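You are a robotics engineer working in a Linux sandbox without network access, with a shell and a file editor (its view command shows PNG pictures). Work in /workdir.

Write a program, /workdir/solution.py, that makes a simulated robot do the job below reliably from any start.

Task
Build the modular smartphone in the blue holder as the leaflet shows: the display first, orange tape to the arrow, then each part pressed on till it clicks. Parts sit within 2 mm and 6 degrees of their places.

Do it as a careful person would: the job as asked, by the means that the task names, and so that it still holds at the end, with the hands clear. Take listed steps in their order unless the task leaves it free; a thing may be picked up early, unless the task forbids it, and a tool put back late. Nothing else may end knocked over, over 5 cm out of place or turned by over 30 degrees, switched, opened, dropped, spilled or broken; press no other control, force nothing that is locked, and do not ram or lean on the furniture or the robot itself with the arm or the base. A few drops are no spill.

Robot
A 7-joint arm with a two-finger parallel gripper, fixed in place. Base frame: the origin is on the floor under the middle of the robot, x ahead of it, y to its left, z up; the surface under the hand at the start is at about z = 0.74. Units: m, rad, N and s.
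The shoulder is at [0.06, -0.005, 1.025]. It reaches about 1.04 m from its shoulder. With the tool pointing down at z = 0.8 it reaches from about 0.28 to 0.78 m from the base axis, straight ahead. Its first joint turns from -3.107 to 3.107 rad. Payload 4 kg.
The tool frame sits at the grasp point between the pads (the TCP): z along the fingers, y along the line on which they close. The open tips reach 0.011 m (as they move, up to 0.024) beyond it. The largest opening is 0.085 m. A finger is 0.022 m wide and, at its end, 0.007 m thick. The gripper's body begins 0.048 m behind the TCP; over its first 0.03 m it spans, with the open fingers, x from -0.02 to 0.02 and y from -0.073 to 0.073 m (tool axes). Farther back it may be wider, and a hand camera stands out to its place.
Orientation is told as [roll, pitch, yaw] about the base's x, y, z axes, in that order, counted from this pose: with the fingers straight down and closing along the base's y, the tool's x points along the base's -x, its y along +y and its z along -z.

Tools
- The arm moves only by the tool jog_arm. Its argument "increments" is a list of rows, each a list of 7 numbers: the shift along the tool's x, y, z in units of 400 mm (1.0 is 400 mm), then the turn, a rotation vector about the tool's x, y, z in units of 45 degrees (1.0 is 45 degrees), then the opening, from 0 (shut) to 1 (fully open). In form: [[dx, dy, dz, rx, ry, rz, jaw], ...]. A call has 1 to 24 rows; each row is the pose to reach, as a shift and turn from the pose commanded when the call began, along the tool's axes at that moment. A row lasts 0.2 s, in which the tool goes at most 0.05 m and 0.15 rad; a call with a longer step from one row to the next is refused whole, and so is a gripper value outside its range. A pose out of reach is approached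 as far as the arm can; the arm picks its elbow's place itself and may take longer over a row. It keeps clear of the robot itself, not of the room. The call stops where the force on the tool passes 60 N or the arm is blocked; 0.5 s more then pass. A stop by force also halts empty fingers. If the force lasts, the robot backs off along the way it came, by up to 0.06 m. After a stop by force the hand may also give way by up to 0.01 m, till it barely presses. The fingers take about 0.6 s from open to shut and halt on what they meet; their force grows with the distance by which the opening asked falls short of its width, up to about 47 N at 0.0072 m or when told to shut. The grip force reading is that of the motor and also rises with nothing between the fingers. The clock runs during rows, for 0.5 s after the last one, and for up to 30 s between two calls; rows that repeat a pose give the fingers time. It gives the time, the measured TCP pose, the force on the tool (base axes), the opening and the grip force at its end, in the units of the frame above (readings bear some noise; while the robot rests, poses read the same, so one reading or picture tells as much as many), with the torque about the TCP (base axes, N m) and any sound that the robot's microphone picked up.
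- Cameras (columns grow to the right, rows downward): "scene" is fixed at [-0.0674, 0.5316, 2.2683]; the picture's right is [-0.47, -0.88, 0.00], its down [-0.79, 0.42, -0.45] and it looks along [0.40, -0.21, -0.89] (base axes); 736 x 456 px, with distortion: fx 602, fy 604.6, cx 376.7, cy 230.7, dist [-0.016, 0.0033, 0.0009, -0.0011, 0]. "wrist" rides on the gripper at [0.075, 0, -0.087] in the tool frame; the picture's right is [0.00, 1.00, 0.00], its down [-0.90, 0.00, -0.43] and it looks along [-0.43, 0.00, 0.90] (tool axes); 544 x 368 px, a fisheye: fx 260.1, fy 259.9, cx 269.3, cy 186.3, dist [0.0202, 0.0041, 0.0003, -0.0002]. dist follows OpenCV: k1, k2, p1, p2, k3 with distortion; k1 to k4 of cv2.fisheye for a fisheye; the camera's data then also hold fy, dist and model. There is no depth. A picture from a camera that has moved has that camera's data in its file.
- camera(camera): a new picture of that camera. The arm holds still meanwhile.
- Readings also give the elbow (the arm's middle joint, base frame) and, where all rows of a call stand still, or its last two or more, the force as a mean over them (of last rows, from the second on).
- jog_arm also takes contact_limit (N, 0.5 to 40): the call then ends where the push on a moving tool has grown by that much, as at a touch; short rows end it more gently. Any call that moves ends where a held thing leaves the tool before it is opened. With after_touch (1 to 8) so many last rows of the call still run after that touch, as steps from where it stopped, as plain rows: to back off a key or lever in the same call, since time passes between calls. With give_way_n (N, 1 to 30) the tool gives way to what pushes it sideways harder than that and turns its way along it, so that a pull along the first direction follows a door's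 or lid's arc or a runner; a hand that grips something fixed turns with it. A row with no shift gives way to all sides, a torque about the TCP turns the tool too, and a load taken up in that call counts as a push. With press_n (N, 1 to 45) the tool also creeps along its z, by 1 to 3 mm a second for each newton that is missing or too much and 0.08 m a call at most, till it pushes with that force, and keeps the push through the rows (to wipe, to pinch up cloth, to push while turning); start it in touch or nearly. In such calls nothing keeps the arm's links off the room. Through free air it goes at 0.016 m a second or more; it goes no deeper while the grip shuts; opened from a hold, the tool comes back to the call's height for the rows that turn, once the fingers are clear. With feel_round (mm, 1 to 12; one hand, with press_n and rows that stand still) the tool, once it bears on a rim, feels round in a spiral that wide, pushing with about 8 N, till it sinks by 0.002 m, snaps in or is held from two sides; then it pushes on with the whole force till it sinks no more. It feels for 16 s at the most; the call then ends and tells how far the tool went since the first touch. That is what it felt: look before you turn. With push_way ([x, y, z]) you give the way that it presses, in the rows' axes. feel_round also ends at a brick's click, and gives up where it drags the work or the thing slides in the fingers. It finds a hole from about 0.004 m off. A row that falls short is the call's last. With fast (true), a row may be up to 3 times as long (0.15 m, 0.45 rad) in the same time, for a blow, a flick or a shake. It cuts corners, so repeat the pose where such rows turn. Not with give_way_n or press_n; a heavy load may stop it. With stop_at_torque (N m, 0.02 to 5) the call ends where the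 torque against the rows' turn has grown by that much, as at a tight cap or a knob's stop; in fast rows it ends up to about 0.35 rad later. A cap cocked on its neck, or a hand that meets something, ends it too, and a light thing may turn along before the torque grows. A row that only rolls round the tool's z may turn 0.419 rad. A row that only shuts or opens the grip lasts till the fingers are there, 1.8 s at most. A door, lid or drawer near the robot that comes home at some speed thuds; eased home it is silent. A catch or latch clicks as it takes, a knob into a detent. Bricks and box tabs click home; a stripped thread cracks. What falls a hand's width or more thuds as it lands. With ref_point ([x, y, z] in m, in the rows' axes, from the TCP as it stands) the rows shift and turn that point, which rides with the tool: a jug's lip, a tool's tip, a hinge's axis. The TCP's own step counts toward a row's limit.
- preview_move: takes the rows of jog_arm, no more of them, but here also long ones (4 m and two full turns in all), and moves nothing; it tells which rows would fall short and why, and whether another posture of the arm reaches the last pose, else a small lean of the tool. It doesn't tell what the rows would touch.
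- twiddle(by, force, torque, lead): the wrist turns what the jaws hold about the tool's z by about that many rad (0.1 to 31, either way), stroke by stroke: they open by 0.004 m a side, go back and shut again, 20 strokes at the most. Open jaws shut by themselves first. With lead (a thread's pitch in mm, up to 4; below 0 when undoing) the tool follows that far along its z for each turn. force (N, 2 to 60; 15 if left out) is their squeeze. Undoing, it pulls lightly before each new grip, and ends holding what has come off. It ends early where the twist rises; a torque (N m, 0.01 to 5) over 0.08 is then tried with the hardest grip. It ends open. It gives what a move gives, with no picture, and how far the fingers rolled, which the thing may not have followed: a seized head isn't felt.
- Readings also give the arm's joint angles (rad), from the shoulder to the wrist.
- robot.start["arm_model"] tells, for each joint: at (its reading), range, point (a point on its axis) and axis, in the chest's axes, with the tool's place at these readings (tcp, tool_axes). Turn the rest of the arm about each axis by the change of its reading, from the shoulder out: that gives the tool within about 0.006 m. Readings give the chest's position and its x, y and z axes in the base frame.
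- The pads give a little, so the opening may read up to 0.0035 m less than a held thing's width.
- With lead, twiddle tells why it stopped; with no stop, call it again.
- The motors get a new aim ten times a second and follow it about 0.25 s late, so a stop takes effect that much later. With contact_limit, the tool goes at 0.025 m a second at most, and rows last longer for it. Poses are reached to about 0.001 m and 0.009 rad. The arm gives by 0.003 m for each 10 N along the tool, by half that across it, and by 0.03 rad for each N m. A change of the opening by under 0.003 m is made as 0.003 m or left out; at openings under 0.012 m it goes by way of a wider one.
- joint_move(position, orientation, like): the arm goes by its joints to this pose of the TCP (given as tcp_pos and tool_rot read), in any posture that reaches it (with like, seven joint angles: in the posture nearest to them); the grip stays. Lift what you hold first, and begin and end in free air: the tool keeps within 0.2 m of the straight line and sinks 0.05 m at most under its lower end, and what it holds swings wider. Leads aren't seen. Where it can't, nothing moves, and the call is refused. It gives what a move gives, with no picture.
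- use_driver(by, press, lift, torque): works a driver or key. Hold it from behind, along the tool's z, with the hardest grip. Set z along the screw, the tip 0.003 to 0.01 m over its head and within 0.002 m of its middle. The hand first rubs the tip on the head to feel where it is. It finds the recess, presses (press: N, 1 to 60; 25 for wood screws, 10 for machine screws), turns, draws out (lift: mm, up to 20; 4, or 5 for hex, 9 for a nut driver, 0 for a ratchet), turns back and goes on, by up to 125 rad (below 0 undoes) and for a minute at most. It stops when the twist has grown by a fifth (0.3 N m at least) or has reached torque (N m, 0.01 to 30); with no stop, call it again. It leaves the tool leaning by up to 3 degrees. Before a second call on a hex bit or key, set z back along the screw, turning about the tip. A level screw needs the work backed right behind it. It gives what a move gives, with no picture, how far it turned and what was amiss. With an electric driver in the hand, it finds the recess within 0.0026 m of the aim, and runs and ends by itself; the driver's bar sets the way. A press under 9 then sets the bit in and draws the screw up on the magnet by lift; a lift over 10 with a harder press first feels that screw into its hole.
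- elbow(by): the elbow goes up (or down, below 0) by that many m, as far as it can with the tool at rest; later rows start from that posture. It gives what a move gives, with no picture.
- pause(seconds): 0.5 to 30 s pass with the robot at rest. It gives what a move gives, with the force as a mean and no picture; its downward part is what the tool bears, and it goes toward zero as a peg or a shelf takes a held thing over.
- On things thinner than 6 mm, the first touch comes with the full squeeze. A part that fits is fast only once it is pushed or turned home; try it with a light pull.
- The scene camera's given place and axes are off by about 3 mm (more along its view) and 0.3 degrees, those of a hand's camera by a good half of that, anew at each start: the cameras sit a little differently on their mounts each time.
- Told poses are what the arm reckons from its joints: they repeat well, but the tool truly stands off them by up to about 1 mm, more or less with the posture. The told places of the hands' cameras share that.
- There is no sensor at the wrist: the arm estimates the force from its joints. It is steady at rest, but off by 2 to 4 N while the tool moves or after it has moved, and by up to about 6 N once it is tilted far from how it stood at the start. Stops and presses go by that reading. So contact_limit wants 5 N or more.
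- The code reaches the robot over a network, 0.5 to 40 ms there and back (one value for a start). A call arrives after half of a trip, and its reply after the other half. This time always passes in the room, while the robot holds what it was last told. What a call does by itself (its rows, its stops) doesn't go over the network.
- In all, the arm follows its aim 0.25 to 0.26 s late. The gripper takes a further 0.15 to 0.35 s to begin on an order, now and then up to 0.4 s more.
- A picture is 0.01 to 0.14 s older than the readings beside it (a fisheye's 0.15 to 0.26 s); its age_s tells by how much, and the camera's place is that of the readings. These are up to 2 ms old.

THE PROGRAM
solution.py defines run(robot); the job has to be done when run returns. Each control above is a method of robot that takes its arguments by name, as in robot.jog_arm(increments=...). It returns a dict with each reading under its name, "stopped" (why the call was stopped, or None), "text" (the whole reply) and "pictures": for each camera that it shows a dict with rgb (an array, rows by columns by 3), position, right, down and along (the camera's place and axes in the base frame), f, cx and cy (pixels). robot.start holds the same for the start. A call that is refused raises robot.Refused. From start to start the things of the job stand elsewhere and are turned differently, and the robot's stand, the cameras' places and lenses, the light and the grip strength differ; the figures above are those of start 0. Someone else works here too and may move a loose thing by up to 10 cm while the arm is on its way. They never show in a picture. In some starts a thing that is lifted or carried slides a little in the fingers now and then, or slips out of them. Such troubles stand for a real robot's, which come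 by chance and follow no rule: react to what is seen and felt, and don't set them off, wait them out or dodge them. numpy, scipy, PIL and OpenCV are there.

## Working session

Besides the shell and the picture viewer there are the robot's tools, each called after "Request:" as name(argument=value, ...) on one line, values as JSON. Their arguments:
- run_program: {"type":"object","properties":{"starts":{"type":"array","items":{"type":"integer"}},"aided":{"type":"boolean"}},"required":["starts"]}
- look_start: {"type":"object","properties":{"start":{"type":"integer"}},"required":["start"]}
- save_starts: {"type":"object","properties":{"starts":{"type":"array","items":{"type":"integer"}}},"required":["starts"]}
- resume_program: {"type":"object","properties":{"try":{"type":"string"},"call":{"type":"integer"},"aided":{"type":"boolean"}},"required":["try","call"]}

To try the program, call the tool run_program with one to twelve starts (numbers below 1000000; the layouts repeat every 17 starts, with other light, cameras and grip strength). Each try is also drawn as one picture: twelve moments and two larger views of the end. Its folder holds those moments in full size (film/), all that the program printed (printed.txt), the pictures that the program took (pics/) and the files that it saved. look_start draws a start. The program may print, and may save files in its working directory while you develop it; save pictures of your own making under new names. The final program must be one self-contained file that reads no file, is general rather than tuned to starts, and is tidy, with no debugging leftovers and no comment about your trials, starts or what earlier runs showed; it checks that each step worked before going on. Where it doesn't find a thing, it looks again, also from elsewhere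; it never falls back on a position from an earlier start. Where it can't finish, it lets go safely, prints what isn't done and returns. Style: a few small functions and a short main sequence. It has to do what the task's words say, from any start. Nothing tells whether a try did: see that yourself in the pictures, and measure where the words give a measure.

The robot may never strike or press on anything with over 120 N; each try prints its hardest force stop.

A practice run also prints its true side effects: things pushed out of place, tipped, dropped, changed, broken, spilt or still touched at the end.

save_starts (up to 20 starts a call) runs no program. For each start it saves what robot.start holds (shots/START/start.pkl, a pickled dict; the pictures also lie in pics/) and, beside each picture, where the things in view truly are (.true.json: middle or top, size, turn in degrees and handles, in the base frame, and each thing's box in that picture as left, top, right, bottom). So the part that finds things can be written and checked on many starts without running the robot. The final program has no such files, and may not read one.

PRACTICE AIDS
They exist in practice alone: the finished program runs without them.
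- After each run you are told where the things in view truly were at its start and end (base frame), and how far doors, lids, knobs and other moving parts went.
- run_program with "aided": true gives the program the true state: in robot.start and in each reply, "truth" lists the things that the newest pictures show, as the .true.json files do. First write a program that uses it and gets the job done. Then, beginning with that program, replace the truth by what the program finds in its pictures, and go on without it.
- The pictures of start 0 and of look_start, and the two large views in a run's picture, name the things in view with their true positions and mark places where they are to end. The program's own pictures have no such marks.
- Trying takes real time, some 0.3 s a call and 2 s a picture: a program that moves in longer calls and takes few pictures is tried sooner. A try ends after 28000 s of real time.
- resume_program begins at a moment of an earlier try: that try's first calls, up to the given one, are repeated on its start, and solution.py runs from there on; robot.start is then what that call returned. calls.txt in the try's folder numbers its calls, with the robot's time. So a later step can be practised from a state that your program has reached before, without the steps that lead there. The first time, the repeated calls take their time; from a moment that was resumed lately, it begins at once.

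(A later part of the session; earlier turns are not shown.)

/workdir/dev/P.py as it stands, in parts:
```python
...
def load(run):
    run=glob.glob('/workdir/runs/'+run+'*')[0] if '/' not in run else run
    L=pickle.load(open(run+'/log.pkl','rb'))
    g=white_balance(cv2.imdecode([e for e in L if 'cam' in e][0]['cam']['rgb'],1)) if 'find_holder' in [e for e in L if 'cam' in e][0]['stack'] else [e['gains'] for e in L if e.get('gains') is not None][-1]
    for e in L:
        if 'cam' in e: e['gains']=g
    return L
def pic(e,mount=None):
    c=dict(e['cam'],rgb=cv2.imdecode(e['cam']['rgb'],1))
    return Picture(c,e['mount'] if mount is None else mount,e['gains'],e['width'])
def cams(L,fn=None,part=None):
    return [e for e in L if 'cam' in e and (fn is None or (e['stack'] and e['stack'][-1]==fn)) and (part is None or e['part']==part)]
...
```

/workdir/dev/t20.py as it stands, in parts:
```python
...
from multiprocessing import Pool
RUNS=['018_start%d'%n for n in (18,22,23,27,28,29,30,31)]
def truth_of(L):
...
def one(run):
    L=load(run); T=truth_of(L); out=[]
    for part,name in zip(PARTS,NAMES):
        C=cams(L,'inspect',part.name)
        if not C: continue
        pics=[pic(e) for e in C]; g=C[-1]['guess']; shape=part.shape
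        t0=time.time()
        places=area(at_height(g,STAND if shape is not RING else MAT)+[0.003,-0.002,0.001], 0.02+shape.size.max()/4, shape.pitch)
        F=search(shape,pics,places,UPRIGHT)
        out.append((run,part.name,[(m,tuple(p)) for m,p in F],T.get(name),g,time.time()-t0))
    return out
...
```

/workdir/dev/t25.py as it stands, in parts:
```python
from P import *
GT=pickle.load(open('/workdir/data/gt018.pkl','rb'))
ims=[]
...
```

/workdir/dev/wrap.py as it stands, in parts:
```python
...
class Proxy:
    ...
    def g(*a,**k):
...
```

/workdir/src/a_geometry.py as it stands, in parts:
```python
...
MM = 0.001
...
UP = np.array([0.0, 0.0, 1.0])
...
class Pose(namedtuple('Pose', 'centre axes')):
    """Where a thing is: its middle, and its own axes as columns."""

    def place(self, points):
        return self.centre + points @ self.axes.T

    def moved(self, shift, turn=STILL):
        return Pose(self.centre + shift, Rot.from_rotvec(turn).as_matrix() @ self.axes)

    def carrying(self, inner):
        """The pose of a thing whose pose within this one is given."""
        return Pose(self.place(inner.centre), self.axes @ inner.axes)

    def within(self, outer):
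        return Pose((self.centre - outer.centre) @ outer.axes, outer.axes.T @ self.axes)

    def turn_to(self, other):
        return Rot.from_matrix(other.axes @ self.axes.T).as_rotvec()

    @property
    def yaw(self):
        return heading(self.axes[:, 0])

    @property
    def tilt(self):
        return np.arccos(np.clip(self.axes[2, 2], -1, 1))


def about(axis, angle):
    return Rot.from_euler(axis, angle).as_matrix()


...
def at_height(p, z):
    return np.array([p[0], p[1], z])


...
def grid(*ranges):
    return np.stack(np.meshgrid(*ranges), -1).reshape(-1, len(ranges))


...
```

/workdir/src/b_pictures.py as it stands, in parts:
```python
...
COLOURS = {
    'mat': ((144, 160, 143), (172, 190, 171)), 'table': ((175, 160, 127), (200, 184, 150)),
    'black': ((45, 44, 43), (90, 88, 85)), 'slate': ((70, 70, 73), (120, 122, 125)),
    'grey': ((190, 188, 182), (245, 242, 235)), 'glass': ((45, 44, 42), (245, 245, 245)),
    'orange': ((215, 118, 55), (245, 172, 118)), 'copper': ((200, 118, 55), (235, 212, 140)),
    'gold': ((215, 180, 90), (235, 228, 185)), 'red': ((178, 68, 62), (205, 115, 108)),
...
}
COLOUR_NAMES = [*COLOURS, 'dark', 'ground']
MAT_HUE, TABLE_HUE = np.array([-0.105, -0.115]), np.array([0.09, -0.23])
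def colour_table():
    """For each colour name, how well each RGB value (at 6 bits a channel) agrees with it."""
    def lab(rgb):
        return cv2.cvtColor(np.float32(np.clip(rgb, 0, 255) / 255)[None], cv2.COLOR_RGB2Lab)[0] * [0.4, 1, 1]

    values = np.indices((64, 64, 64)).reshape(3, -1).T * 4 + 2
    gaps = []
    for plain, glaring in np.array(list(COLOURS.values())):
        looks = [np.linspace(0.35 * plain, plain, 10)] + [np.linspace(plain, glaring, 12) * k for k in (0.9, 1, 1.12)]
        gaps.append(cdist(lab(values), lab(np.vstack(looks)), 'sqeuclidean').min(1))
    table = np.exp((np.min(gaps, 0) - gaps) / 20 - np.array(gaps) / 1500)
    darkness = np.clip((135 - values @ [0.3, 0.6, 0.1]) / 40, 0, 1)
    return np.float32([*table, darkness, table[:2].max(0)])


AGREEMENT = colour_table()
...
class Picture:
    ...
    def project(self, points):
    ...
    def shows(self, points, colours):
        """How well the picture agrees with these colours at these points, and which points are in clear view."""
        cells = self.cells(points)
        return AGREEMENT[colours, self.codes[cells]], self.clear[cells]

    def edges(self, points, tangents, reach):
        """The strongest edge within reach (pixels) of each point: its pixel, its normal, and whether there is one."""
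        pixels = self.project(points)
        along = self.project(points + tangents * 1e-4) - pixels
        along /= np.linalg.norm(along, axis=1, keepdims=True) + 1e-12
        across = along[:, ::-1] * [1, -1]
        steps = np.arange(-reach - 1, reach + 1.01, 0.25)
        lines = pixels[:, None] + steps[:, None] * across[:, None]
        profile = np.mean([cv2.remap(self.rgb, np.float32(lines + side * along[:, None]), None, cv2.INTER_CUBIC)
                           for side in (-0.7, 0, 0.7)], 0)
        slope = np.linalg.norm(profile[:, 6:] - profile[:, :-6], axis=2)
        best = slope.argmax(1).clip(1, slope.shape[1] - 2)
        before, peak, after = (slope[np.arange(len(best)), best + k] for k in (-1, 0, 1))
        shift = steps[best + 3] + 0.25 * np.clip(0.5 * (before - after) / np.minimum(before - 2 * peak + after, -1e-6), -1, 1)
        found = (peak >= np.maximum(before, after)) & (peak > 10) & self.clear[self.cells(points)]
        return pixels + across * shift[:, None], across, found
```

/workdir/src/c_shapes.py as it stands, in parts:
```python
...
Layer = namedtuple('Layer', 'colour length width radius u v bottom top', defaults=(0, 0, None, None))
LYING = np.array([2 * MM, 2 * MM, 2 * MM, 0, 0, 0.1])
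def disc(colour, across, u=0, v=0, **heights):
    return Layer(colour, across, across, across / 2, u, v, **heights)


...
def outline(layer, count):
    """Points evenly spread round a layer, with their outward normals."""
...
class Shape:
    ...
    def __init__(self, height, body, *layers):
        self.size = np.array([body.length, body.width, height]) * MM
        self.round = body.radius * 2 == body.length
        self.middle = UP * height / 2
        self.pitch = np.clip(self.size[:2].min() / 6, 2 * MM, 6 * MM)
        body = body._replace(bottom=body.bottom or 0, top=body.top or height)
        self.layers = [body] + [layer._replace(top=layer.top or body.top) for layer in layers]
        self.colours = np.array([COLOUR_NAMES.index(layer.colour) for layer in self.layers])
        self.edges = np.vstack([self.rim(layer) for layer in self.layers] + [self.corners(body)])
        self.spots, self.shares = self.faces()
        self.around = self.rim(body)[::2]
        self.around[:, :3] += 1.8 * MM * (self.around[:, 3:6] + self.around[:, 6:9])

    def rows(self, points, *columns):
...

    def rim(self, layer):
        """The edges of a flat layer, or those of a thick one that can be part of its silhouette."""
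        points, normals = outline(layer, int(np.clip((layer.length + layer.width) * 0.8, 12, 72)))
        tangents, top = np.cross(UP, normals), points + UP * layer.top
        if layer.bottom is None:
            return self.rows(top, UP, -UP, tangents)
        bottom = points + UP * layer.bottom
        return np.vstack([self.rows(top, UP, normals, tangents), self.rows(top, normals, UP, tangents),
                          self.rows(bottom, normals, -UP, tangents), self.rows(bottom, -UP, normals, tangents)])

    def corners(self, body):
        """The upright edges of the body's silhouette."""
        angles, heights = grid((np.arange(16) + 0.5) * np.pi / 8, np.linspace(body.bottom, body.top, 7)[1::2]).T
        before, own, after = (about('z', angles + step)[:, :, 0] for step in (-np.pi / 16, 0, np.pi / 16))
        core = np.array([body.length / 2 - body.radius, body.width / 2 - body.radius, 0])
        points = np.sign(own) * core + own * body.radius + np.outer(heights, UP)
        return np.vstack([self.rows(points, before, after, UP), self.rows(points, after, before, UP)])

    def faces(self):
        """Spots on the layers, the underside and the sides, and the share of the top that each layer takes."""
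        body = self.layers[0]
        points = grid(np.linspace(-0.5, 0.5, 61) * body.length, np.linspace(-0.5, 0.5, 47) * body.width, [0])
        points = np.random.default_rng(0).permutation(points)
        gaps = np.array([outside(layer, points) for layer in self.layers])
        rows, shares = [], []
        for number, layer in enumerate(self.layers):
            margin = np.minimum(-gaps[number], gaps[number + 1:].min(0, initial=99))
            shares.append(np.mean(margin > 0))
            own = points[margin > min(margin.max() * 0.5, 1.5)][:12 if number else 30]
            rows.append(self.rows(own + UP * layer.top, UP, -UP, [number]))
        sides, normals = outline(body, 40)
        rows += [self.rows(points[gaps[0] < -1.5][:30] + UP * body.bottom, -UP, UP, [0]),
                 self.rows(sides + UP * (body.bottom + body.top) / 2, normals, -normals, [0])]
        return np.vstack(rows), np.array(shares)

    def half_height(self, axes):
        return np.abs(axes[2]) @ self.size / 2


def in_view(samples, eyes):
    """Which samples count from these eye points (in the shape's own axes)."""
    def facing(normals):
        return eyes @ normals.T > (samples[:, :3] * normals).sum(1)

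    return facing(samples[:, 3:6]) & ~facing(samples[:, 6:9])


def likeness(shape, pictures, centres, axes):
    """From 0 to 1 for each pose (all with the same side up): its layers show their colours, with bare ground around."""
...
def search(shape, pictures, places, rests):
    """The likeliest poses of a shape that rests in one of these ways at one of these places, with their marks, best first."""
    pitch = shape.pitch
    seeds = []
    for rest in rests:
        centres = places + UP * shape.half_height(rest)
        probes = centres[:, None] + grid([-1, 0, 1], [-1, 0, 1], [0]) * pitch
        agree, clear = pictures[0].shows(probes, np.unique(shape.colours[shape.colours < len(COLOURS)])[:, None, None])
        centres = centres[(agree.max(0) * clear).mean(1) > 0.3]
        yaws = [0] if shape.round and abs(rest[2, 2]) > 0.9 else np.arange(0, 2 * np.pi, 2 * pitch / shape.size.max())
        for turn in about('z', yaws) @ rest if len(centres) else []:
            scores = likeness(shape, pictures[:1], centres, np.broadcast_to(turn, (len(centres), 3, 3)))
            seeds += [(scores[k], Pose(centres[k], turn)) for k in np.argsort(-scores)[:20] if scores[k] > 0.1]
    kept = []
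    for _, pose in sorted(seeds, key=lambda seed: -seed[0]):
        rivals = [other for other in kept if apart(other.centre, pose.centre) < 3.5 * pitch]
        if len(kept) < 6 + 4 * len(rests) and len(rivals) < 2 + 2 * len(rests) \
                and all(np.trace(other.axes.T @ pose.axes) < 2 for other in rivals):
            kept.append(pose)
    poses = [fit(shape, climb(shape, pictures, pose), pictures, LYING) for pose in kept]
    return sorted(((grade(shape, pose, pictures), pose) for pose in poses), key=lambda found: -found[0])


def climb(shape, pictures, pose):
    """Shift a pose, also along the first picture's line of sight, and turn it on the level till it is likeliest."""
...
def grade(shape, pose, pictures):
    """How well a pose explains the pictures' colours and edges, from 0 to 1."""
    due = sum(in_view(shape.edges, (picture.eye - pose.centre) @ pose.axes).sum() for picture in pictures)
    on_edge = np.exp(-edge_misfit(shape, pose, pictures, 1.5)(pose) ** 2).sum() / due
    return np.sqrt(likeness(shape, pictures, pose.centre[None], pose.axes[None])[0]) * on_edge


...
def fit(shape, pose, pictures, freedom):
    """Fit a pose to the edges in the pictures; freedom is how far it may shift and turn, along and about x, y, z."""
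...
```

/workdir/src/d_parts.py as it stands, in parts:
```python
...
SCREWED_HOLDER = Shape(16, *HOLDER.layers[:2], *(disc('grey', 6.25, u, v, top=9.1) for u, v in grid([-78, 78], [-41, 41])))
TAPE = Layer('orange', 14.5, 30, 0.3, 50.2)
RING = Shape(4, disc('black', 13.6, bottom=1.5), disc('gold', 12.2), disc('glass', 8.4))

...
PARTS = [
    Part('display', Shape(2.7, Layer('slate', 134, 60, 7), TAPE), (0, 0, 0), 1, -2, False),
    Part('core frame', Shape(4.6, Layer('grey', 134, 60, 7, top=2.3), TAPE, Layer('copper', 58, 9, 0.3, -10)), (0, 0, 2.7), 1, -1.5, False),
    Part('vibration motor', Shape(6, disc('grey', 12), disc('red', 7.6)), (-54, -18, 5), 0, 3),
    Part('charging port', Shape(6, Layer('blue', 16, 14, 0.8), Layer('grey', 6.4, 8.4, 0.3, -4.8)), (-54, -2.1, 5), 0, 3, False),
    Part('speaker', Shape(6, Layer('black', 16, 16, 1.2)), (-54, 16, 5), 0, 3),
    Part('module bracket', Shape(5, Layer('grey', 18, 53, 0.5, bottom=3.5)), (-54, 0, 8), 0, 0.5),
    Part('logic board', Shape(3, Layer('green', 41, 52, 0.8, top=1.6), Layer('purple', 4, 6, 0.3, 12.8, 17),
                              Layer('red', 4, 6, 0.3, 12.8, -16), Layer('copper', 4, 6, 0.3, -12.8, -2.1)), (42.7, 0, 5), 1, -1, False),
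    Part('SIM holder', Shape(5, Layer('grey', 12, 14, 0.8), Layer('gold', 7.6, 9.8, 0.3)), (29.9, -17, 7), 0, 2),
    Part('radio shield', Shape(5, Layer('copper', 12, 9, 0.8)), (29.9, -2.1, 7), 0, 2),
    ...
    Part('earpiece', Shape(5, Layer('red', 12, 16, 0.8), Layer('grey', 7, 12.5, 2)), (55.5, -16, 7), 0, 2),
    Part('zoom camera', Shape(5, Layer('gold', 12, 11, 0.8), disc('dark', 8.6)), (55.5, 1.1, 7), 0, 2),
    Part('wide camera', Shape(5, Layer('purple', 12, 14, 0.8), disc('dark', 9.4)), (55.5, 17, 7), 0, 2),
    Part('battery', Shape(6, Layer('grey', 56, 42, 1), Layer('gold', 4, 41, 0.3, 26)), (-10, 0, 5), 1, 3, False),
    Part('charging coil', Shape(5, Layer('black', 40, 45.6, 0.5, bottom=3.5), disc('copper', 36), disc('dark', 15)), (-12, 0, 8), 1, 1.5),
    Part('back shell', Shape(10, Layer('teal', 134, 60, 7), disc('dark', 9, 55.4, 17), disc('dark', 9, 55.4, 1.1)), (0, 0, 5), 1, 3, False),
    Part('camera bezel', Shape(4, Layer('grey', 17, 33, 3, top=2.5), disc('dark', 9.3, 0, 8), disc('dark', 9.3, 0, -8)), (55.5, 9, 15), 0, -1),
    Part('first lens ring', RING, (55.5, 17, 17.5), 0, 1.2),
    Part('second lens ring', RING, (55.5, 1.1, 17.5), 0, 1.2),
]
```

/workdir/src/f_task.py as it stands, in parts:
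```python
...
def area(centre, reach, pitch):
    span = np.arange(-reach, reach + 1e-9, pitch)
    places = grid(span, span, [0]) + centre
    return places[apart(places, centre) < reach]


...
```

View /workdir/view/a.png

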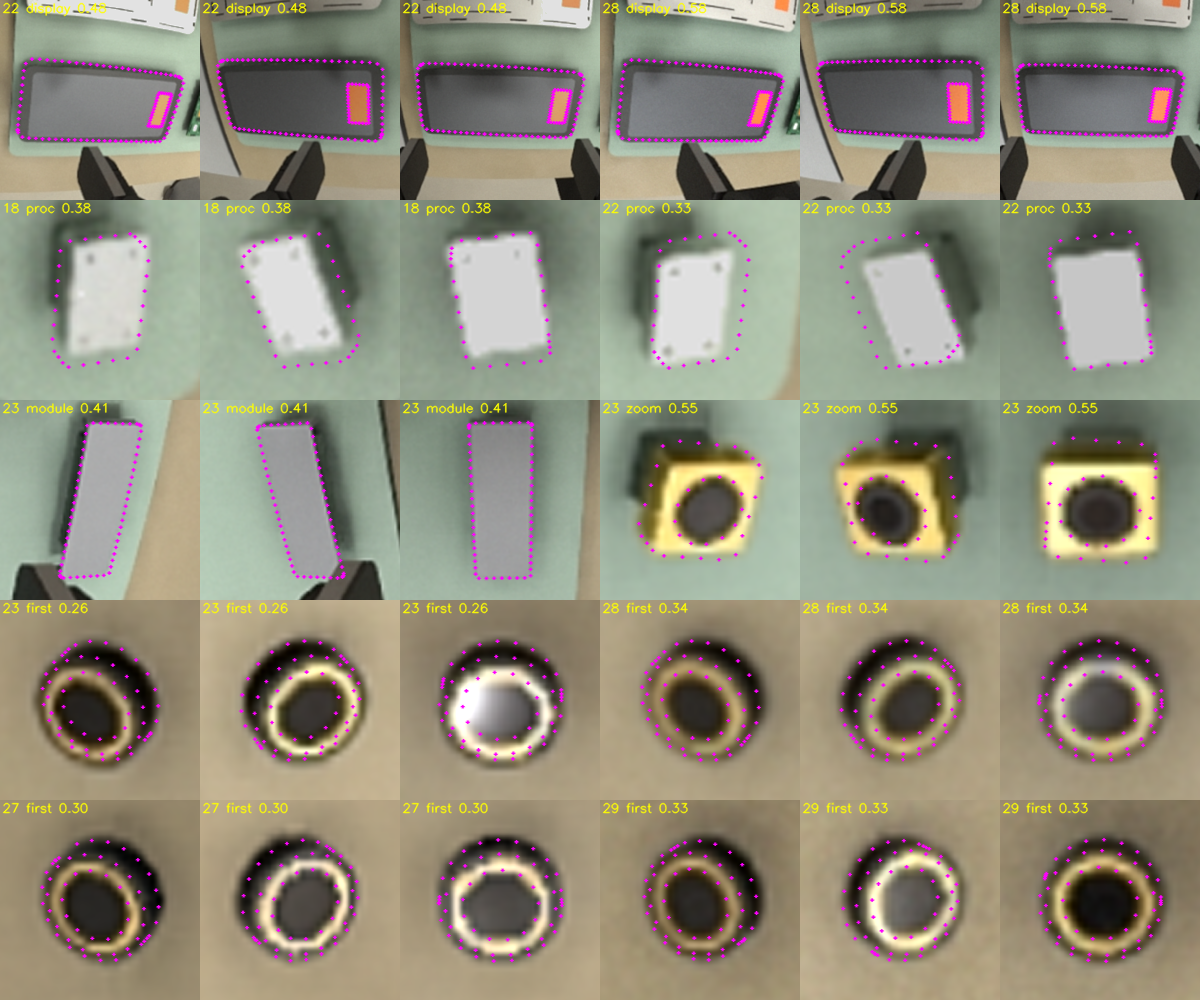

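```bash
cd /workdir && python3 - <<'EOF'
s=open('src/c_shapes.py').read()
old=s[s.index("    def rim(self, layer):"):s.index("    def faces(self):")]
new='''    def rim(self, layer):
        """The edges round a layer's top and, if it is thick, round its underside."""
        points, normals = outline(layer, int(np.clip((layer.length + layer.width) * 0.8, 12, 72)))
        tangents, top = np.cross(UP, normals), points + UP * layer.top
        rows = [self.rows(top, UP, -UP, tangents)]
        if layer.bottom is not None:
            bottom = points + UP * layer.bottom
            rows += [self.rows(top, normals, UP, tangents),
                     self.rows(bottom, normals, -UP, tangents), self.rows(bottom, -UP, UP, tangents)]
        return np.vstack(rows)

    def corners(self, body):
        """The upright edges of a box, or those of a cylinder's silhouette."""
        step = np.pi / (16 if self.round else 4)
        angles, heights = grid(np.arange(step, 2 * np.pi, 2 * step), np.linspace(body.bottom, body.top, 7)[1::2]).T
        before, own, after = (about('z', angles + turn)[:, :, 0] for turn in (-step, 0, step))
        core = np.array([body.length / 2 - body.radius, body.width / 2 - body.radius, 0])
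        points = np.sign(own) * core + own * body.radius + np.outer(heights, UP)
        return np.vstack([self.rows(points, before, after if self.round else -before, UP), self.rows(points, after, before, UP)])

    def surround(self, body):
        """Points just outside the body's silhouette."""
        points, normals = outline(body, 32)
        rows = []
        for height, face in ((body.top, UP), (body.bottom, -UP)):
            beyond = points + UP * height + 1.8 * (normals + face)
            rows += [self.rows(beyond, face, normals, [0]), self.rows(beyond, normals, face, [0])]
        return np.vstack(rows)

'''
s=s.replace(old,new)
s=s.replace('''        self.around = self.rim(body)[::2]
        self.around[:, :3] += 1.8 * MM * (self.around[:, 3:6] + self.around[:, 6:9])
''','''        self.around = self.surround(body)
''')
s=s.replace('''    poses = [fit(shape, climb(shape, pictures, pose), pictures, LYING) for pose in kept]
    return sorted(((grade(shape, pose, pictures), pose) for pose in poses), key=lambda found: -found[0])
''','''    return ranked(shape, [climb(shape, pictures, pose) for pose in kept], pictures, LYING)


def ranked(shape, poses, pictures, freedom):
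    """Fit and grade each of these poses; gives marks and poses, best first."""
    poses = [fit(shape, pose, pictures, freedom) for pose in poses]
    return sorted(((grade(shape, pose, pictures), pose) for pose in poses), key=lambda found: -found[0])


def polish(shape, pose, pictures, freedom):
    """Fit again from poses close by, and from a quarter turn on, while that betters the mark; gives mark and pose."""
    mark = 0
    sizes = np.r_[[1.3 * MM] * 3, [3 * MM / shape.size.max()] * 3]
    for _ in range(4):
        steps = [sign * step for step in np.diag(sizes)[freedom > 0] for sign in (1, -1)]
        poses = [pose, Pose(pose.centre, pose.axes @ about('z', np.pi / 2))] + [pose.moved(step[:3], step[3:]) for step in steps]
        before, (mark, pose) = mark, ranked(shape, poses, pictures, freedom)[0]
        if mark < before + 0.01:
            break
    return mark, pose
''')
open('src/c_shapes.py','w').write(s)

s=open('src/b_pictures.py').read()
old=s[s.index("        best = slope.argmax(1)"):s.index("        before, peak, after")]
new='''        peaks = (slope[:, 1:-1] >= slope[:, :-2]) & (slope[:, 1:-1] >= slope[:, 2:])
        best = (slope[:, 1:-1] * peaks * np.exp(-(steps[4:-4] / reach) ** 2)).argmax(1) + 1
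'''
s=s.replace(old,new).replace('"""The strongest edge within reach','"""The strongest near edge within reach')
open('src/b_pictures.py','w').write(s)

s=open('src/d_parts.py').read()
s=s.replace("disc('black', 13.6, bottom=1.5)","disc('black', 13.6)")
s=s.replace("Layer('slate', 134, 60, 7), TAPE)","Layer('black', 134, 60, 7), Layer('slate', 124, 50, 2), TAPE)")
open('src/d_parts.py','w').write(s)
s=open('dev/t20.py').read()
s=s.replace("        out.append(","        if F: F[0]=polish(shape,F[0][1],pics,LYING)\n        out.append(")
open('dev/t20.py','w').write(s)
EOF
cat > dev/t26.py <<'EOF'
# measure layer dimensions by maximising edge agreement
from P import *
GT=pickle.load(open('/workdir/data/gt018.pkl','rb'))
RUNS=['018_start%d'%n for n in (18,22,23,27,28,29,30,31)]
Ls={r:load(r) for r in RUNS}
for part in PARTS[:-1]:
    if len(sys.argv)>1 and not any(part.name.startswith(a) for a in sys.argv[1:]): continue
    sh=part.shape; D=[]
    for r in RUNS:
        if (r,part.name) not in GT: continue
        pics=[pic(e) for e in cams(Ls[r],'inspect',part.name)]
        D.append((pics,polish(sh,Pose(*GT[(r,part.name)]),pics,LYING)[1]))
    print(part.name,'z',np.mean([p.centre[2] for _,p in D]).round(4),'grade',np.array([grade(sh,p,pics) for pics,p in D]))
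    for k,layer in enumerate(sh.layers):
        A=[];b=[];nf=0;nt=0
        for pics,pose in D:
            for pc in pics:
                pts,nrm=outline(layer,40); P=(pts+UP*layer.top-sh.middle)*MM
                px,ac,f=pc.edges(pose.place(P),np.cross(UP,nrm)@pose.axes.T,2.5)
                base=pc.project(pose.place(P)); e=((px-base)*ac).sum(1)
                rel=(pts[:,:2]-[layer.u,layer.v])
                dirs=[np.c_[np.sign(rel[:,0])*0.5 if not layer.radius*2==layer.length else rel[:,0]/layer.length,0*e,0*e],np.c_[0*e,np.sign(rel[:,1])*0.5 if not layer.radius*2==layer.length else rel[:,1]/layer.width,0*e],np.array([1,0,0.]),np.array([0,1,0.]),UP]
                J=np.array([((pc.project(pose.place(P+d*1e-4))-base)*ac).sum(1)*10 for d in dirs]).T
                A.append(J[f]); b.append(e[f]); nf+=f.sum(); nt+=len(f)
        A=np.vstack(A); b=np.concatenate(b)
        x=least_squares(lambda x:A@x-b,np.zeros(5),loss='cauchy',f_scale=0.4).x
        print('    ',layer.colour,'L %.1f W %.1f u %.1f v %.1f top %.1f'%tuple(x+[layer.length,layer.width,layer.u,layer.v,layer.top]),'  (was %g %g %g %g %g) found %.2f'%(layer.length,layer.width,layer.u,layer.v,layer.top,nf/nt))
EOF
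export OMP_NUM_THREADS=1; cd dev && time python3 t26.py
```

```text
display z 0.7528 grade [0.65 0.6  0.68 0.67 0.66 0.69 0.67 0.63]
     black L 134.4 W 59.9 u 0.1 v -0.1 top 2.4   (was 134 60 0 0 2.7) found 0.93
     slate L 120.4 W 50.2 u 0.0 v -0.0 top 2.7   (was 124 50 0 0 2.7) found 0.89
     orange L 14.4 W 30.3 u 50.1 v 0.0 top 3.0   (was 14.5 30 50.2 0 2.7) found 1.00
core frame z 0.7539 grade [0.71 0.61 0.76 0.7  0.74 0.77 0.68 0.72]
     grey L 133.9 W 60.1 u 0.1 v 0.1 top 2.2   (was 134 60 0 0 2.3) found 0.95
     orange L 13.9 W 29.8 u 50.0 v 0.1 top 2.7   (was 14.5 30 50.2 0 2.3) found 1.00
     copper L 59.0 W 8.9 u -10.1 v 0.1 top 2.6   (was 58 9 -10 0 2.3) found 1.00
vibration motor z 0.7552 grade [0.78 0.78 0.77 0.7  0.81 0.79 0.77 0.78]
     grey L 11.5 W 11.5 u 0.0 v 0.0 top 5.9   (was 12 12 0 0 6) found 1.00
     red L 7.4 W 7.4 u -0.0 v -0.0 top 6.1   (was 7.6 7.6 0 0 6) found 1.00
charging port z 0.7549 grade [0.8  0.78 0.85 0.86 0.84 0.84 0.8  0.83]
     blue L 15.7 W 13.8 u -0.0 v 0.0 top 6.0   (was 16 14 0 0 6) found 1.00
     grey L 6.5 W 8.4 u -4.6 v -0.0 top 6.0   (was 6.4 8.4 -4.8 0 6) found 1.00
speaker z 0.755 grade [0.84 0.84 0.83 0.83 0.8  0.84 0.84 0.79]
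     black L 15.8 W 15.8 u 0.0 v -0.0 top 5.9   (was 16 16 0 0 6) found 1.00
module bracket z 0.7539 grade [0.59 0.59 0.41 0.6  0.42 0.54 0.5  0.56]
     grey L 17.8 W 53.5 u -0.0 v -0.2 top 4.6   (was 18 53 0 0 5) found 0.81
logic board z 0.7535 grade [0.62 0.64 0.67 0.65 0.62 0.65 0.66 0.6 ]
     green L 40.9 W 51.9 u -0.1 v 0.2 top 1.6   (was 41 52 0 0 1.6) found 0.90
     purple L 4.2 W 6.2 u 12.8 v 17.1 top 1.8   (was 4 6 12.8 17 1.6) found 1.00
     red L 4.3 W 6.3 u 12.8 v -15.9 top 1.8   (was 4 6 12.8 -16 1.6) found 0.88
     copper L 4.4 W 6.6 u -12.7 v -2.1 top 1.7   (was 4 6 -12.8 -2.1 1.6) found 1.00
SIM holder z 0.7542 grade [0.62 0.61 0.81 0.63 0.79 0.78 0.67 0.64]
     grey L 12.1 W 14.0 u -0.0 v -0.0 top 4.9   (was 12 14 0 0 5) found 1.00
     gold L 8.0 W 10.0 u 0.0 v -0.0 top 5.1   (was 7.6 9.8 0 0 5) found 0.88
radio shield z 0.7542 grade [0.78 0.72 0.79 0.85 0.85 0.85 0.85 0.79]
     copper L 11.8 W 8.9 u 0.0 v 0.0 top 4.8   (was 12 9 0 0 5) found 1.00
processor shield z 0.7539 grade [0.62 0.56 0.82 0.83 0.8  0.84 0.54 0.79]
     grey L 11.9 W 17.9 u -0.0 v 0.0 top 5.0   (was 12 18 0 0 5) found 1.00
earpiece z 0.7542 grade [0.81 0.82 0.88 0.85 0.84 0.88 0.84 0.81]
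     red L 12.0 W 15.9 u 0.0 v -0.0 top 4.8   (was 12 16 0 0 5) found 1.00
     grey L 7.4 W 12.5 u -0.0 v 0.0 top 5.1   (was 7 12.5 0 0 5) found 1.00
zoom camera z 0.7542 grade [0.78 0.75 0.76 0.79 0.76 0.81 0.76 0.78]
     gold L 11.9 W 10.9 u -0.0 v 0.0 top 4.6   (was 12 11 0 0 5) found 1.00
     dark L 8.1 W 8.1 u 0.0 v 0.1 top 5.3   (was 8.6 8.6 0 0 5) found 1.00
wide camera z 0.7543 grade [0.83 0.83 0.85 0.79 0.84 0.85 0.84 0.77]
     purple L 11.9 W 13.8 u 0.0 v -0.1 top 4.6   (was 12 14 0 0 5) found 1.00
     dark L 9.7 W 9.7 u -0.0 v 0.1 top 5.4   (was 9.4 9.4 0 0 5) found 1.00
battery z 0.7549 grade [0.67 0.6  0.67 0.75 0.8  0.75 0.69 0.8 ]
     grey L 56.1 W 41.9 u 0.1 v -0.0 top 6.0   (was 56 42 0 0 6) found 0.94
     gold L 4.6 W 41.8 u 25.8 v 0.1 top 6.1   (was 4 41 26 0 6) found 0.99
charging coil z 0.754 grade [0.57 0.58 0.64 0.67 0.65 0.66 0.62 0.6 ]
     black L 39.8 W 45.4 u -0.0 v 0.0 top 4.8   (was 40 45.6 0 0 5) found 0.90
     copper L 36.5 W 36.6 u -0.0 v -0.0 top 5.0   (was 36 36 0 0 5) found 0.99
     dark L 15.4 W 15.4 u -0.0 v 0.0 top 5.0   (was 15 15 0 0 5) found 1.00
back shell z 0.7539 grade [0.78 0.78 0.81 0.79 0.8  0.79 0.8  0.71]
     teal L 134.0 W 60.2 u -0.1 v 0.0 top 9.8   (was 134 60 0 0 10) found 0.93
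     dark L 8.5 W 8.6 u 55.5 v 17.0 top 10.0   (was 9 9 55.4 17 10) found 1.00
     dark L 8.4 W 8.5 u 55.5 v 1.0 top 10.0   (was 9 9 55.4 1.1 10) found 1.00
camera bezel z 0.7547 grade [0.58 0.55 0.75 0.63 0.75 0.74 0.6  0.7 ]
     grey L 17.4 W 33.4 u -0.0 v 0.0 top 2.2   (was 17 33 0 0 2.5) found 1.00
     dark L 8.9 W 9.0 u 0.0 v 8.0 top 2.6   (was 9.3 9.3 0 8 2.5) found 1.00
     dark L 8.8 W 9.1 u -0.0 v -8.0 top 2.6   (was 9.3 9.3 0 -8 2.5) found 1.00
first lens ring z 0.7424 grade [0.42 0.45 0.5  0.51 0.53 0.57]
     black L 11.4 W 11.4 u 0.0 v 0.0 top 3.8   (was 13.6 13.6 0 0 4) found 1.00
     gold L 11.3 W 11.3 u -0.0 v -0.0 top 3.7   (was 12.2 12.2 0 0 4) found 1.00
     glass L 8.2 W 8.2 u -0.0 v -0.0 top 3.9   (was 8.4 8.4 0 0 4) found 1.00
real	0m45.710s
user	0m44.969s
sys	0m0.665s
```

```bash
cd /workdir && python3 - <<'EOF'
s=open('src/d_parts.py').read()
s=s.replace("'slate', 124, 50","'slate', 120, 50").replace("disc('gold', 12.2), disc('glass', 8.4)","disc('gold', 11.4), disc('glass', 8.2)")
s=s.replace("TAPE = Layer('orange', 14.5, 30, 0.3, 50.2)","TAPE = Layer('orange', 14, 30, 0.3, 50)")
s=s.replace("disc('dark', 9, 55.4, 17), disc('dark', 9, 55.4, 1.1)","disc('dark', 8.5, 55.5, 17), disc('dark', 8.5, 55.5, 1)")
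s=s.replace("Layer('grey', 17, 33, 3, top=2.5), disc('dark', 9.3, 0, 8), disc('dark', 9.3, 0, -8)","Layer('grey', 17, 33, 3, top=3), disc('dark', 9, 0, 8), disc('dark', 9, 0, -8)")
s=s.replace("(55.5, 17, 17.5)","(55.5, 17, 18)").replace("(55.5, 1.1, 17.5)","(55.5, 1, 18)").replace("(55.5, 1.1, 7)","(55.5, 1, 7)").replace("-2.1","-2")
s=s.replace("Layer('gold', 7.6, 9.8","Layer('gold', 8, 10").replace("disc('dark', 8.6)","disc('dark', 8.2)").replace("Layer('copper', 58, 9","Layer('copper', 59, 9").replace("disc('copper', 36)","disc('copper', 36.4)").replace("Layer('grey', 18, 53, 0.5, bottom=3.5)","Layer('grey', 18, 53.5, 0.5, bottom=3.5)")
open('src/d_parts.py','w').write(s)
s=open('src/c_shapes.py').read()
s=s.replace('''    def half_height(self, axes):''','''    @property
    def rests(self):
        """The ways in which it can lie on level ground: upright, upside down and, unless it is large, on a side."""
        sides = [about('x', np.pi / 2), about('y', np.pi / 2), about('x', -np.pi / 2), about('y', -np.pi / 2)]
        return [np.eye(3), about('x', np.pi)] + sides[:1 if self.round else 4 * (self.size[:2].min() < 0.02)]

    def half_height(self, axes):''')
open('src/c_shapes.py','w').write(s)
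EOF
cat > dev/t27.py <<'EOF'
from P import *
from multiprocessing import Pool
GT=pickle.load(open('/workdir/data/gt018.pkl','rb'))
RUNS=['018_start%d'%n for n in (18,22,27,30)]
def one(run):
    L=load(run); M=np.zeros((20,18,2))
    for j,there in enumerate(PARTS):
        C=cams(L,'inspect',there.name)
        pics=[pic(e) for e in C]; g=C[-1]['guess']
        for i,part in enumerate(PARTS[:18]):
            shape=part.shape
            if shape.size.max()>0.06 and there.shape.size.max()<0.03: continue
            F=search(shape,pics,area(at_height(g,0.748),0.02+shape.size.max()/4,shape.pitch),shape.rests)
            for k in (0,1):
                G=[f for f in F if (f[1].tilt>0.5)==k]
                if G: M[j,i,k]=polish(shape,G[0][1],pics,LYING)[0] if G[0][0]>0.2 else G[0][0]
    return M
if __name__=='__main__':
    M=np.array(Pool(2).map(one,RUNS)); pickle.dump(M,open('/workdir/data/t27.pkl','wb'))
    for j,there in enumerate(PARTS):
        s='%-17s own %s '%(there.name,M[:,j,min(j,17),0])
        for k in (0,1):
            m=M[:,j,:,k].max(0)
            s+=' | '+' '.join('%s %.2f'%(PARTS[i].name[:9],m[i]) for i in np.argsort(-m)[:4] if m[i]>0.3 and (k or i!=j))
        print(s)
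EOF
export OMP_NUM_THREADS=1; cd dev && time python3 t27.py
```

```text
display           own [0.75 0.68 0.77 0.76]  | core fram 0.38 | core fram 0.60 display 0.52 module br 0.34 camera be 0.33
core frame        own [0.72 0.63 0.72 0.7 ]  | processor 0.37 module br 0.34 | core fram 0.64 module br 0.44 camera be 0.42 processor 0.34
vibration motor   own [0.78 0.78 0.68 0.76]  |  | earpiece 0.44 vibration 0.36
charging port     own [0.8  0.78 0.86 0.8 ]  | processor 0.31 | charging  0.71 vibration 0.36 processor 0.34
speaker           own [0.84 0.85 0.83 0.84]  | processor 0.51 | speaker 0.85 processor 0.50 SIM holde 0.49 first len 0.46
module bracket    own [0.59 0.59 0.58 0.49]  | processor 0.52 | module br 0.60 camera be 0.57 processor 0.53 SIM holde 0.43
logic board       own [0.62 0.64 0.65 0.66]  | radio shi 0.31 | logic boa 0.57 radio shi 0.37 zoom came 0.34
SIM holder        own [0.64 0.63 0.65 0.71]  | radio shi 0.33 | zoom came 0.61 SIM holde 0.50 vibration 0.45 radio shi 0.37
radio shield      own [0.78 0.75 0.85 0.85]  |  | radio shi 0.86
processor shield  own [0.62 0.56 0.84 0.54]  | earpiece 0.31 | processor 0.82 SIM holde 0.64 vibration 0.46 camera be 0.31
earpiece          own [0.81 0.8  0.85 0.85]  | processor 0.50 vibration 0.32 | SIM holde 0.60 earpiece 0.53 vibration 0.51 processor 0.51
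zoom camera       own [0.81 0.77 0.79 0.78]  | first len 0.43 SIM holde 0.32 radio shi 0.30 | zoom came 0.57 first len 0.34 radio shi 0.31 vibration 0.31
wide camera       own [0.84 0.83 0.79 0.84]  |  | wide came 0.61 vibration 0.40 SIM holde 0.37 first len 0.34
battery           own [0.67 0.6  0.75 0.69]  | module br 0.42 | battery 0.75 module br 0.51 zoom came 0.42 processor 0.40
charging coil     own [0.62 0.63 0.69 0.65]  | radio shi 0.44 module br 0.34 speaker 0.33 | radio shi 0.48 first len 0.45 camera be 0.43 vibration 0.42
back shell        own [0.79 0.81 0.8  0.82]  |  | back shel 0.79
camera bezel      own [0.58 0.54 0.68 0.6 ]  | module br 0.38 | camera be 0.67 processor 0.43 SIM holde 0.41 module br 0.38
first lens ring   own [0.46 0.47 0.53 0.07]  | zoom came 0.49 | first len 0.42 SIM holde 0.39 processor 0.37 vibration 0.33
second lens ring  own [0.   0.12 0.56 0.  ]  | battery 0.58 first len 0.56 | zoom came 0.42 first len 0.42 vibration 0.41 module br 0.39
real	4m39.150s
user	8m53.687s
sys	0m0.567s
```

```bash
cd /workdir && sed -i 's/np.linspace(0.35 \* plain, plain, 10)/np.linspace(0.5 * plain, plain, 8)/' src/b_pictures.py && cat > dev/t28.py <<'EOF'
from P import *
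GT=pickle.load(open('/workdir/data/gt018.pkl','rb'))
RUNS=['018_start%d'%n for n in (18,22,23,27,28,29,30,31)]
Ls={r:load(r) for r in RUNS}
for part in PARTS[:-1]:
    if len(sys.argv)>1 and not any(part.name.startswith(a) for a in sys.argv[1:]): continue
    sh=part.shape; s=''
    for r in RUNS:
        if (r,part.name) not in GT: continue
        pics=[pic(e) for e in cams(Ls[r],'inspect',part.name)]
        m,p=polish(sh,Pose(*GT[(r,part.name)]),pics,LYING)
        lk=likeness(sh,pics,p.centre[None],p.axes[None])[0]
        ar=[]
        for pc in pics:
            A=sh.around[in_view(sh.around,(pc.eye-p.centre)@p.axes)]
            (b,g),c=pc.shows(p.place(A[:,:3]),np.array([sh.colours[0],len(AGREEMENT)-1])[:,None]); ar.append((1-b[c].mean(),g[c].mean()))
        s+=' | %.2f %.2f (%.1f %.1f)'%(lk,m/np.sqrt(lk),*np.mean(ar,0))
    print('%-10s'%part.name[:10],s)
EOF
export OMP_NUM_THREADS=1; cd dev && time python3 t28.py
```

```text
display     | 0.85 0.81 (0.9 1.0) | 0.73 0.80 (0.9 1.0) | 0.90 0.82 (0.9 1.0) | 0.85 0.82 (0.9 1.0) | 0.87 0.80 (0.9 1.0) | 0.90 0.82 (0.9 1.0) | 0.89 0.80 (0.9 1.0) | 0.88 0.77 (0.9 1.0)
core frame  | 0.72 0.85 (0.9 1.0) | 0.61 0.81 (0.9 1.0) | 0.79 0.87 (1.0 1.0) | 0.67 0.86 (0.9 1.0) | 0.79 0.87 (0.9 1.0) | 0.78 0.87 (1.0 1.0) | 0.63 0.87 (0.9 1.0) | 0.76 0.85 (1.0 1.0)
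vibration   | 0.87 0.83 (1.0 1.0) | 0.86 0.84 (1.0 1.0) | 0.94 0.80 (1.0 1.0) | 0.71 0.83 (1.0 1.0) | 0.96 0.82 (1.0 1.0) | 0.95 0.81 (1.0 1.0) | 0.88 0.82 (1.0 1.0) | 0.93 0.81 (1.0 1.0)
charging p  | 0.88 0.85 (1.0 1.0) | 0.80 0.87 (1.0 1.0) | 0.94 0.88 (1.0 1.0) | 0.98 0.87 (1.0 1.0) | 0.96 0.86 (1.0 1.0) | 0.98 0.85 (1.0 1.0) | 0.86 0.86 (1.0 1.0) | 0.99 0.83 (1.0 1.0)
speaker     | 0.96 0.86 (1.0 1.0) | 0.97 0.86 (1.0 1.0) | 0.94 0.86 (1.0 1.0) | 0.92 0.87 (1.0 1.0) | 0.93 0.83 (1.0 1.0) | 0.94 0.87 (1.0 1.0) | 0.93 0.87 (1.0 1.0) | 0.93 0.83 (1.0 1.0)
module bra  | 0.86 0.62 (1.0 1.0) | 0.93 0.62 (1.0 1.0) | 0.43 0.63 (1.0 1.0) | 0.90 0.61 (1.0 1.0) | 0.52 0.56 (1.0 1.0) | 0.60 0.68 (1.0 1.0) | 0.65 0.62 (1.0 1.0) | 0.73 0.66 (1.0 1.0)
logic boar  | 0.73 0.72 (0.9 1.0) | 0.83 0.70 (0.9 1.0) | 0.82 0.74 (0.9 1.0) | 0.79 0.73 (0.9 1.0) | 0.78 0.70 (0.9 1.0) | 0.81 0.72 (0.9 1.0) | 0.84 0.72 (0.9 1.0) | 0.77 0.68 (0.9 1.0)
SIM holder  | 0.62 0.81 (1.0 1.0) | 0.61 0.81 (1.0 1.0) | 0.90 0.90 (1.0 1.0) | 0.68 0.79 (1.0 1.0) | 0.93 0.87 (1.0 1.0) | 0.86 0.88 (1.0 1.0) | 0.63 0.88 (1.0 1.0) | 0.74 0.78 (1.0 1.0)
radio shie  | 0.84 0.85 (1.0 1.0) | 0.70 0.86 (1.0 1.0) | 0.92 0.82 (1.0 1.0) | 0.98 0.86 (1.0 1.0) | 0.97 0.86 (1.0 1.0) | 0.96 0.86 (1.0 1.0) | 0.92 0.88 (1.0 1.0) | 0.97 0.80 (1.0 1.0)
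processor   | 0.60 0.80 (1.0 1.0) | 0.45 0.83 (1.0 1.0) | 0.87 0.88 (1.0 1.0) | 0.90 0.88 (1.0 1.0) | 0.94 0.82 (1.0 1.0) | 0.98 0.85 (1.0 1.0) | 0.39 0.87 (1.0 1.0) | 0.98 0.80 (1.0 1.0)
earpiece    | 0.87 0.87 (1.0 1.0) | 0.89 0.87 (1.0 1.0) | 0.96 0.90 (1.0 1.0) | 0.88 0.91 (1.0 1.0) | 0.97 0.85 (1.0 1.0) | 0.99 0.88 (1.0 1.0) | 0.89 0.90 (1.0 1.0) | 0.97 0.82 (1.0 1.0)
zoom camer  | 0.89 0.85 (1.0 1.0) | 0.81 0.86 (1.0 1.0) | 0.84 0.83 (1.0 1.0) | 0.90 0.84 (1.0 1.0) | 0.82 0.87 (1.0 1.0) | 0.89 0.87 (1.0 1.0) | 0.83 0.84 (1.0 1.0) | 0.96 0.83 (1.0 1.0)
wide camer  | 0.98 0.84 (1.0 1.0) | 0.98 0.84 (1.0 1.0) | 0.99 0.85 (1.0 1.0) | 0.99 0.80 (1.0 1.0) | 0.99 0.85 (1.0 1.0) | 0.99 0.86 (1.0 1.0) | 0.99 0.84 (1.0 1.0) | 0.98 0.78 (1.0 1.0)
battery     | 0.67 0.83 (0.9 0.9) | 0.56 0.81 (0.9 1.0) | 0.71 0.79 (0.9 0.9) | 0.82 0.83 (0.9 0.9) | 0.89 0.86 (0.9 1.0) | 0.89 0.80 (1.0 1.0) | 0.68 0.84 (0.9 0.8) | 0.91 0.84 (0.9 1.0)
charging c  | 0.61 0.77 (0.8 0.9) | 0.60 0.78 (0.8 0.9) | 0.63 0.80 (0.9 0.9) | 0.71 0.80 (0.8 0.9) | 0.77 0.78 (0.8 1.0) | 0.75 0.80 (0.9 1.0) | 0.62 0.80 (0.8 1.0) | 0.74 0.75 (0.9 0.9)
back shell  | 0.93 0.82 (1.0 1.0) | 0.93 0.83 (1.0 1.0) | 0.93 0.85 (1.0 1.0) | 0.89 0.84 (1.0 1.0) | 0.94 0.85 (1.0 1.0) | 0.91 0.84 (1.0 1.0) | 0.94 0.84 (1.0 1.0) | 0.92 0.78 (1.0 1.0)
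camera bez  | 0.55 0.78 (0.9 1.0) | 0.57 0.73 (1.0 1.0) | 0.86 0.81 (0.9 1.0) | 0.66 0.82 (0.9 1.0) | 0.97 0.75 (1.0 1.0) | 0.93 0.79 (1.0 1.0) | 0.69 0.73 (0.9 1.0) | 0.91 0.74 (0.9 1.0)
first lens  | 0.31 0.80 (1.0 1.0) | 0.33 0.79 (1.0 1.0) | 0.43 0.85 (1.0 1.0) | 0.43 0.86 (1.0 1.0) | 0.52 0.85 (1.0 1.0) | 0.47 0.85 (1.0 1.0)
real	0m44.580s
user	0m43.943s
sys	0m0.483s
```

```bash
cd /workdir && python3 - <<'EOF'
s=open('src/b_pictures.py').read()
s=s.replace("""    'grey': ((190, 188, 182), (245, 242, 235)), 'glass': ((45, 44, 42), (245, 245, 245)),
""","""    'grey': ((190, 189, 186), (245, 243, 238)),
""")
s=s.replace("COLOUR_NAMES = [*COLOURS, 'dark', 'ground']","COLOUR_NAMES = [*COLOURS, 'dark', 'light', 'glass', 'ground']")
s=s.replace("return np.float32([*table, darkness, table[:2].max(0)])","return np.float32([*table, darkness, np.clip((brightness - 80) / 40, 0, 1), table[2:5].max(0), table[:2].max(0)])")
s=s.replace("    darkness = np.clip((135 - values @ [0.3, 0.6, 0.1]) / 40, 0, 1)\n","    brightness = values @ [0.3, 0.6, 0.1]\n    darkness = np.clip((135 - brightness) / 40, 0, 1)\n")
s=s.replace("- gaps) / 20 -","- gaps) / 25 -")
open('src/b_pictures.py','w').write(s)
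s=open('src/d_parts.py').read()
s=s.replace("disc('black', 13.6), disc('gold', 11.4)","disc('black', 13.6), disc('light', 11.4)")
open('src/d_parts.py','w').write(s)
EOF
export OMP_NUM_THREADS=1; cd dev && time python3 t28.py module proc SIM camera first core batt
```

```text
core frame  | 0.79 0.85 (0.9 1.0) | 0.74 0.81 (0.9 1.0) | 0.78 0.87 (1.0 1.0) | 0.71 0.86 (0.9 1.0) | 0.78 0.87 (0.9 1.0) | 0.77 0.87 (0.9 1.0) | 0.79 0.87 (0.9 1.0) | 0.76 0.85 (1.0 1.0)
module bra  | 0.93 0.62 (1.0 1.0) | 0.94 0.62 (1.0 1.0) | 0.90 0.63 (0.9 1.0) | 0.92 0.61 (1.0 1.0) | 0.91 0.57 (0.9 1.0) | 0.94 0.68 (1.0 1.0) | 0.93 0.62 (0.9 1.0) | 0.94 0.66 (1.0 1.0)
SIM holder  | 0.72 0.81 (1.0 1.0) | 0.69 0.81 (1.0 1.0) | 0.89 0.90 (1.0 1.0) | 0.73 0.79 (1.0 1.0) | 0.89 0.87 (1.0 1.0) | 0.84 0.88 (1.0 1.0) | 0.80 0.88 (1.0 1.0) | 0.71 0.78 (1.0 1.0)
processor   | 0.98 0.80 (1.0 1.0) | 0.98 0.83 (1.0 1.0) | 0.97 0.88 (1.0 1.0) | 0.87 0.88 (1.0 1.0) | 0.97 0.82 (1.0 1.0) | 0.98 0.85 (1.0 1.0) | 0.97 0.88 (1.0 1.0) | 0.97 0.80 (1.0 1.0)
battery     | 0.84 0.83 (0.9 0.9) | 0.77 0.81 (0.9 1.0) | 0.87 0.79 (0.9 0.9) | 0.86 0.83 (0.9 0.9) | 0.92 0.86 (0.9 1.0) | 0.90 0.80 (0.9 1.0) | 0.85 0.84 (0.9 0.9) | 0.91 0.84 (0.9 1.0)
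camera bez  | 0.93 0.78 (0.9 1.0) | 0.93 0.73 (1.0 1.0) | 0.91 0.81 (0.9 1.0) | 0.86 0.82 (0.9 1.0) | 0.97 0.75 (0.9 1.0) | 0.92 0.79 (0.9 1.0) | 0.93 0.73 (0.9 1.0) | 0.90 0.74 (0.9 1.0)
first lens  | 0.63 0.80 (1.0 1.0) | 0.58 0.79 (1.0 1.0) | 0.60 0.85 (1.0 1.0) | 0.66 0.86 (1.0 1.0) | 0.57 0.86 (1.0 1.0) | 0.56 0.86 (1.0 1.0)
real	0m17.626s
user	0m17.360s
sys	0m0.332s
```

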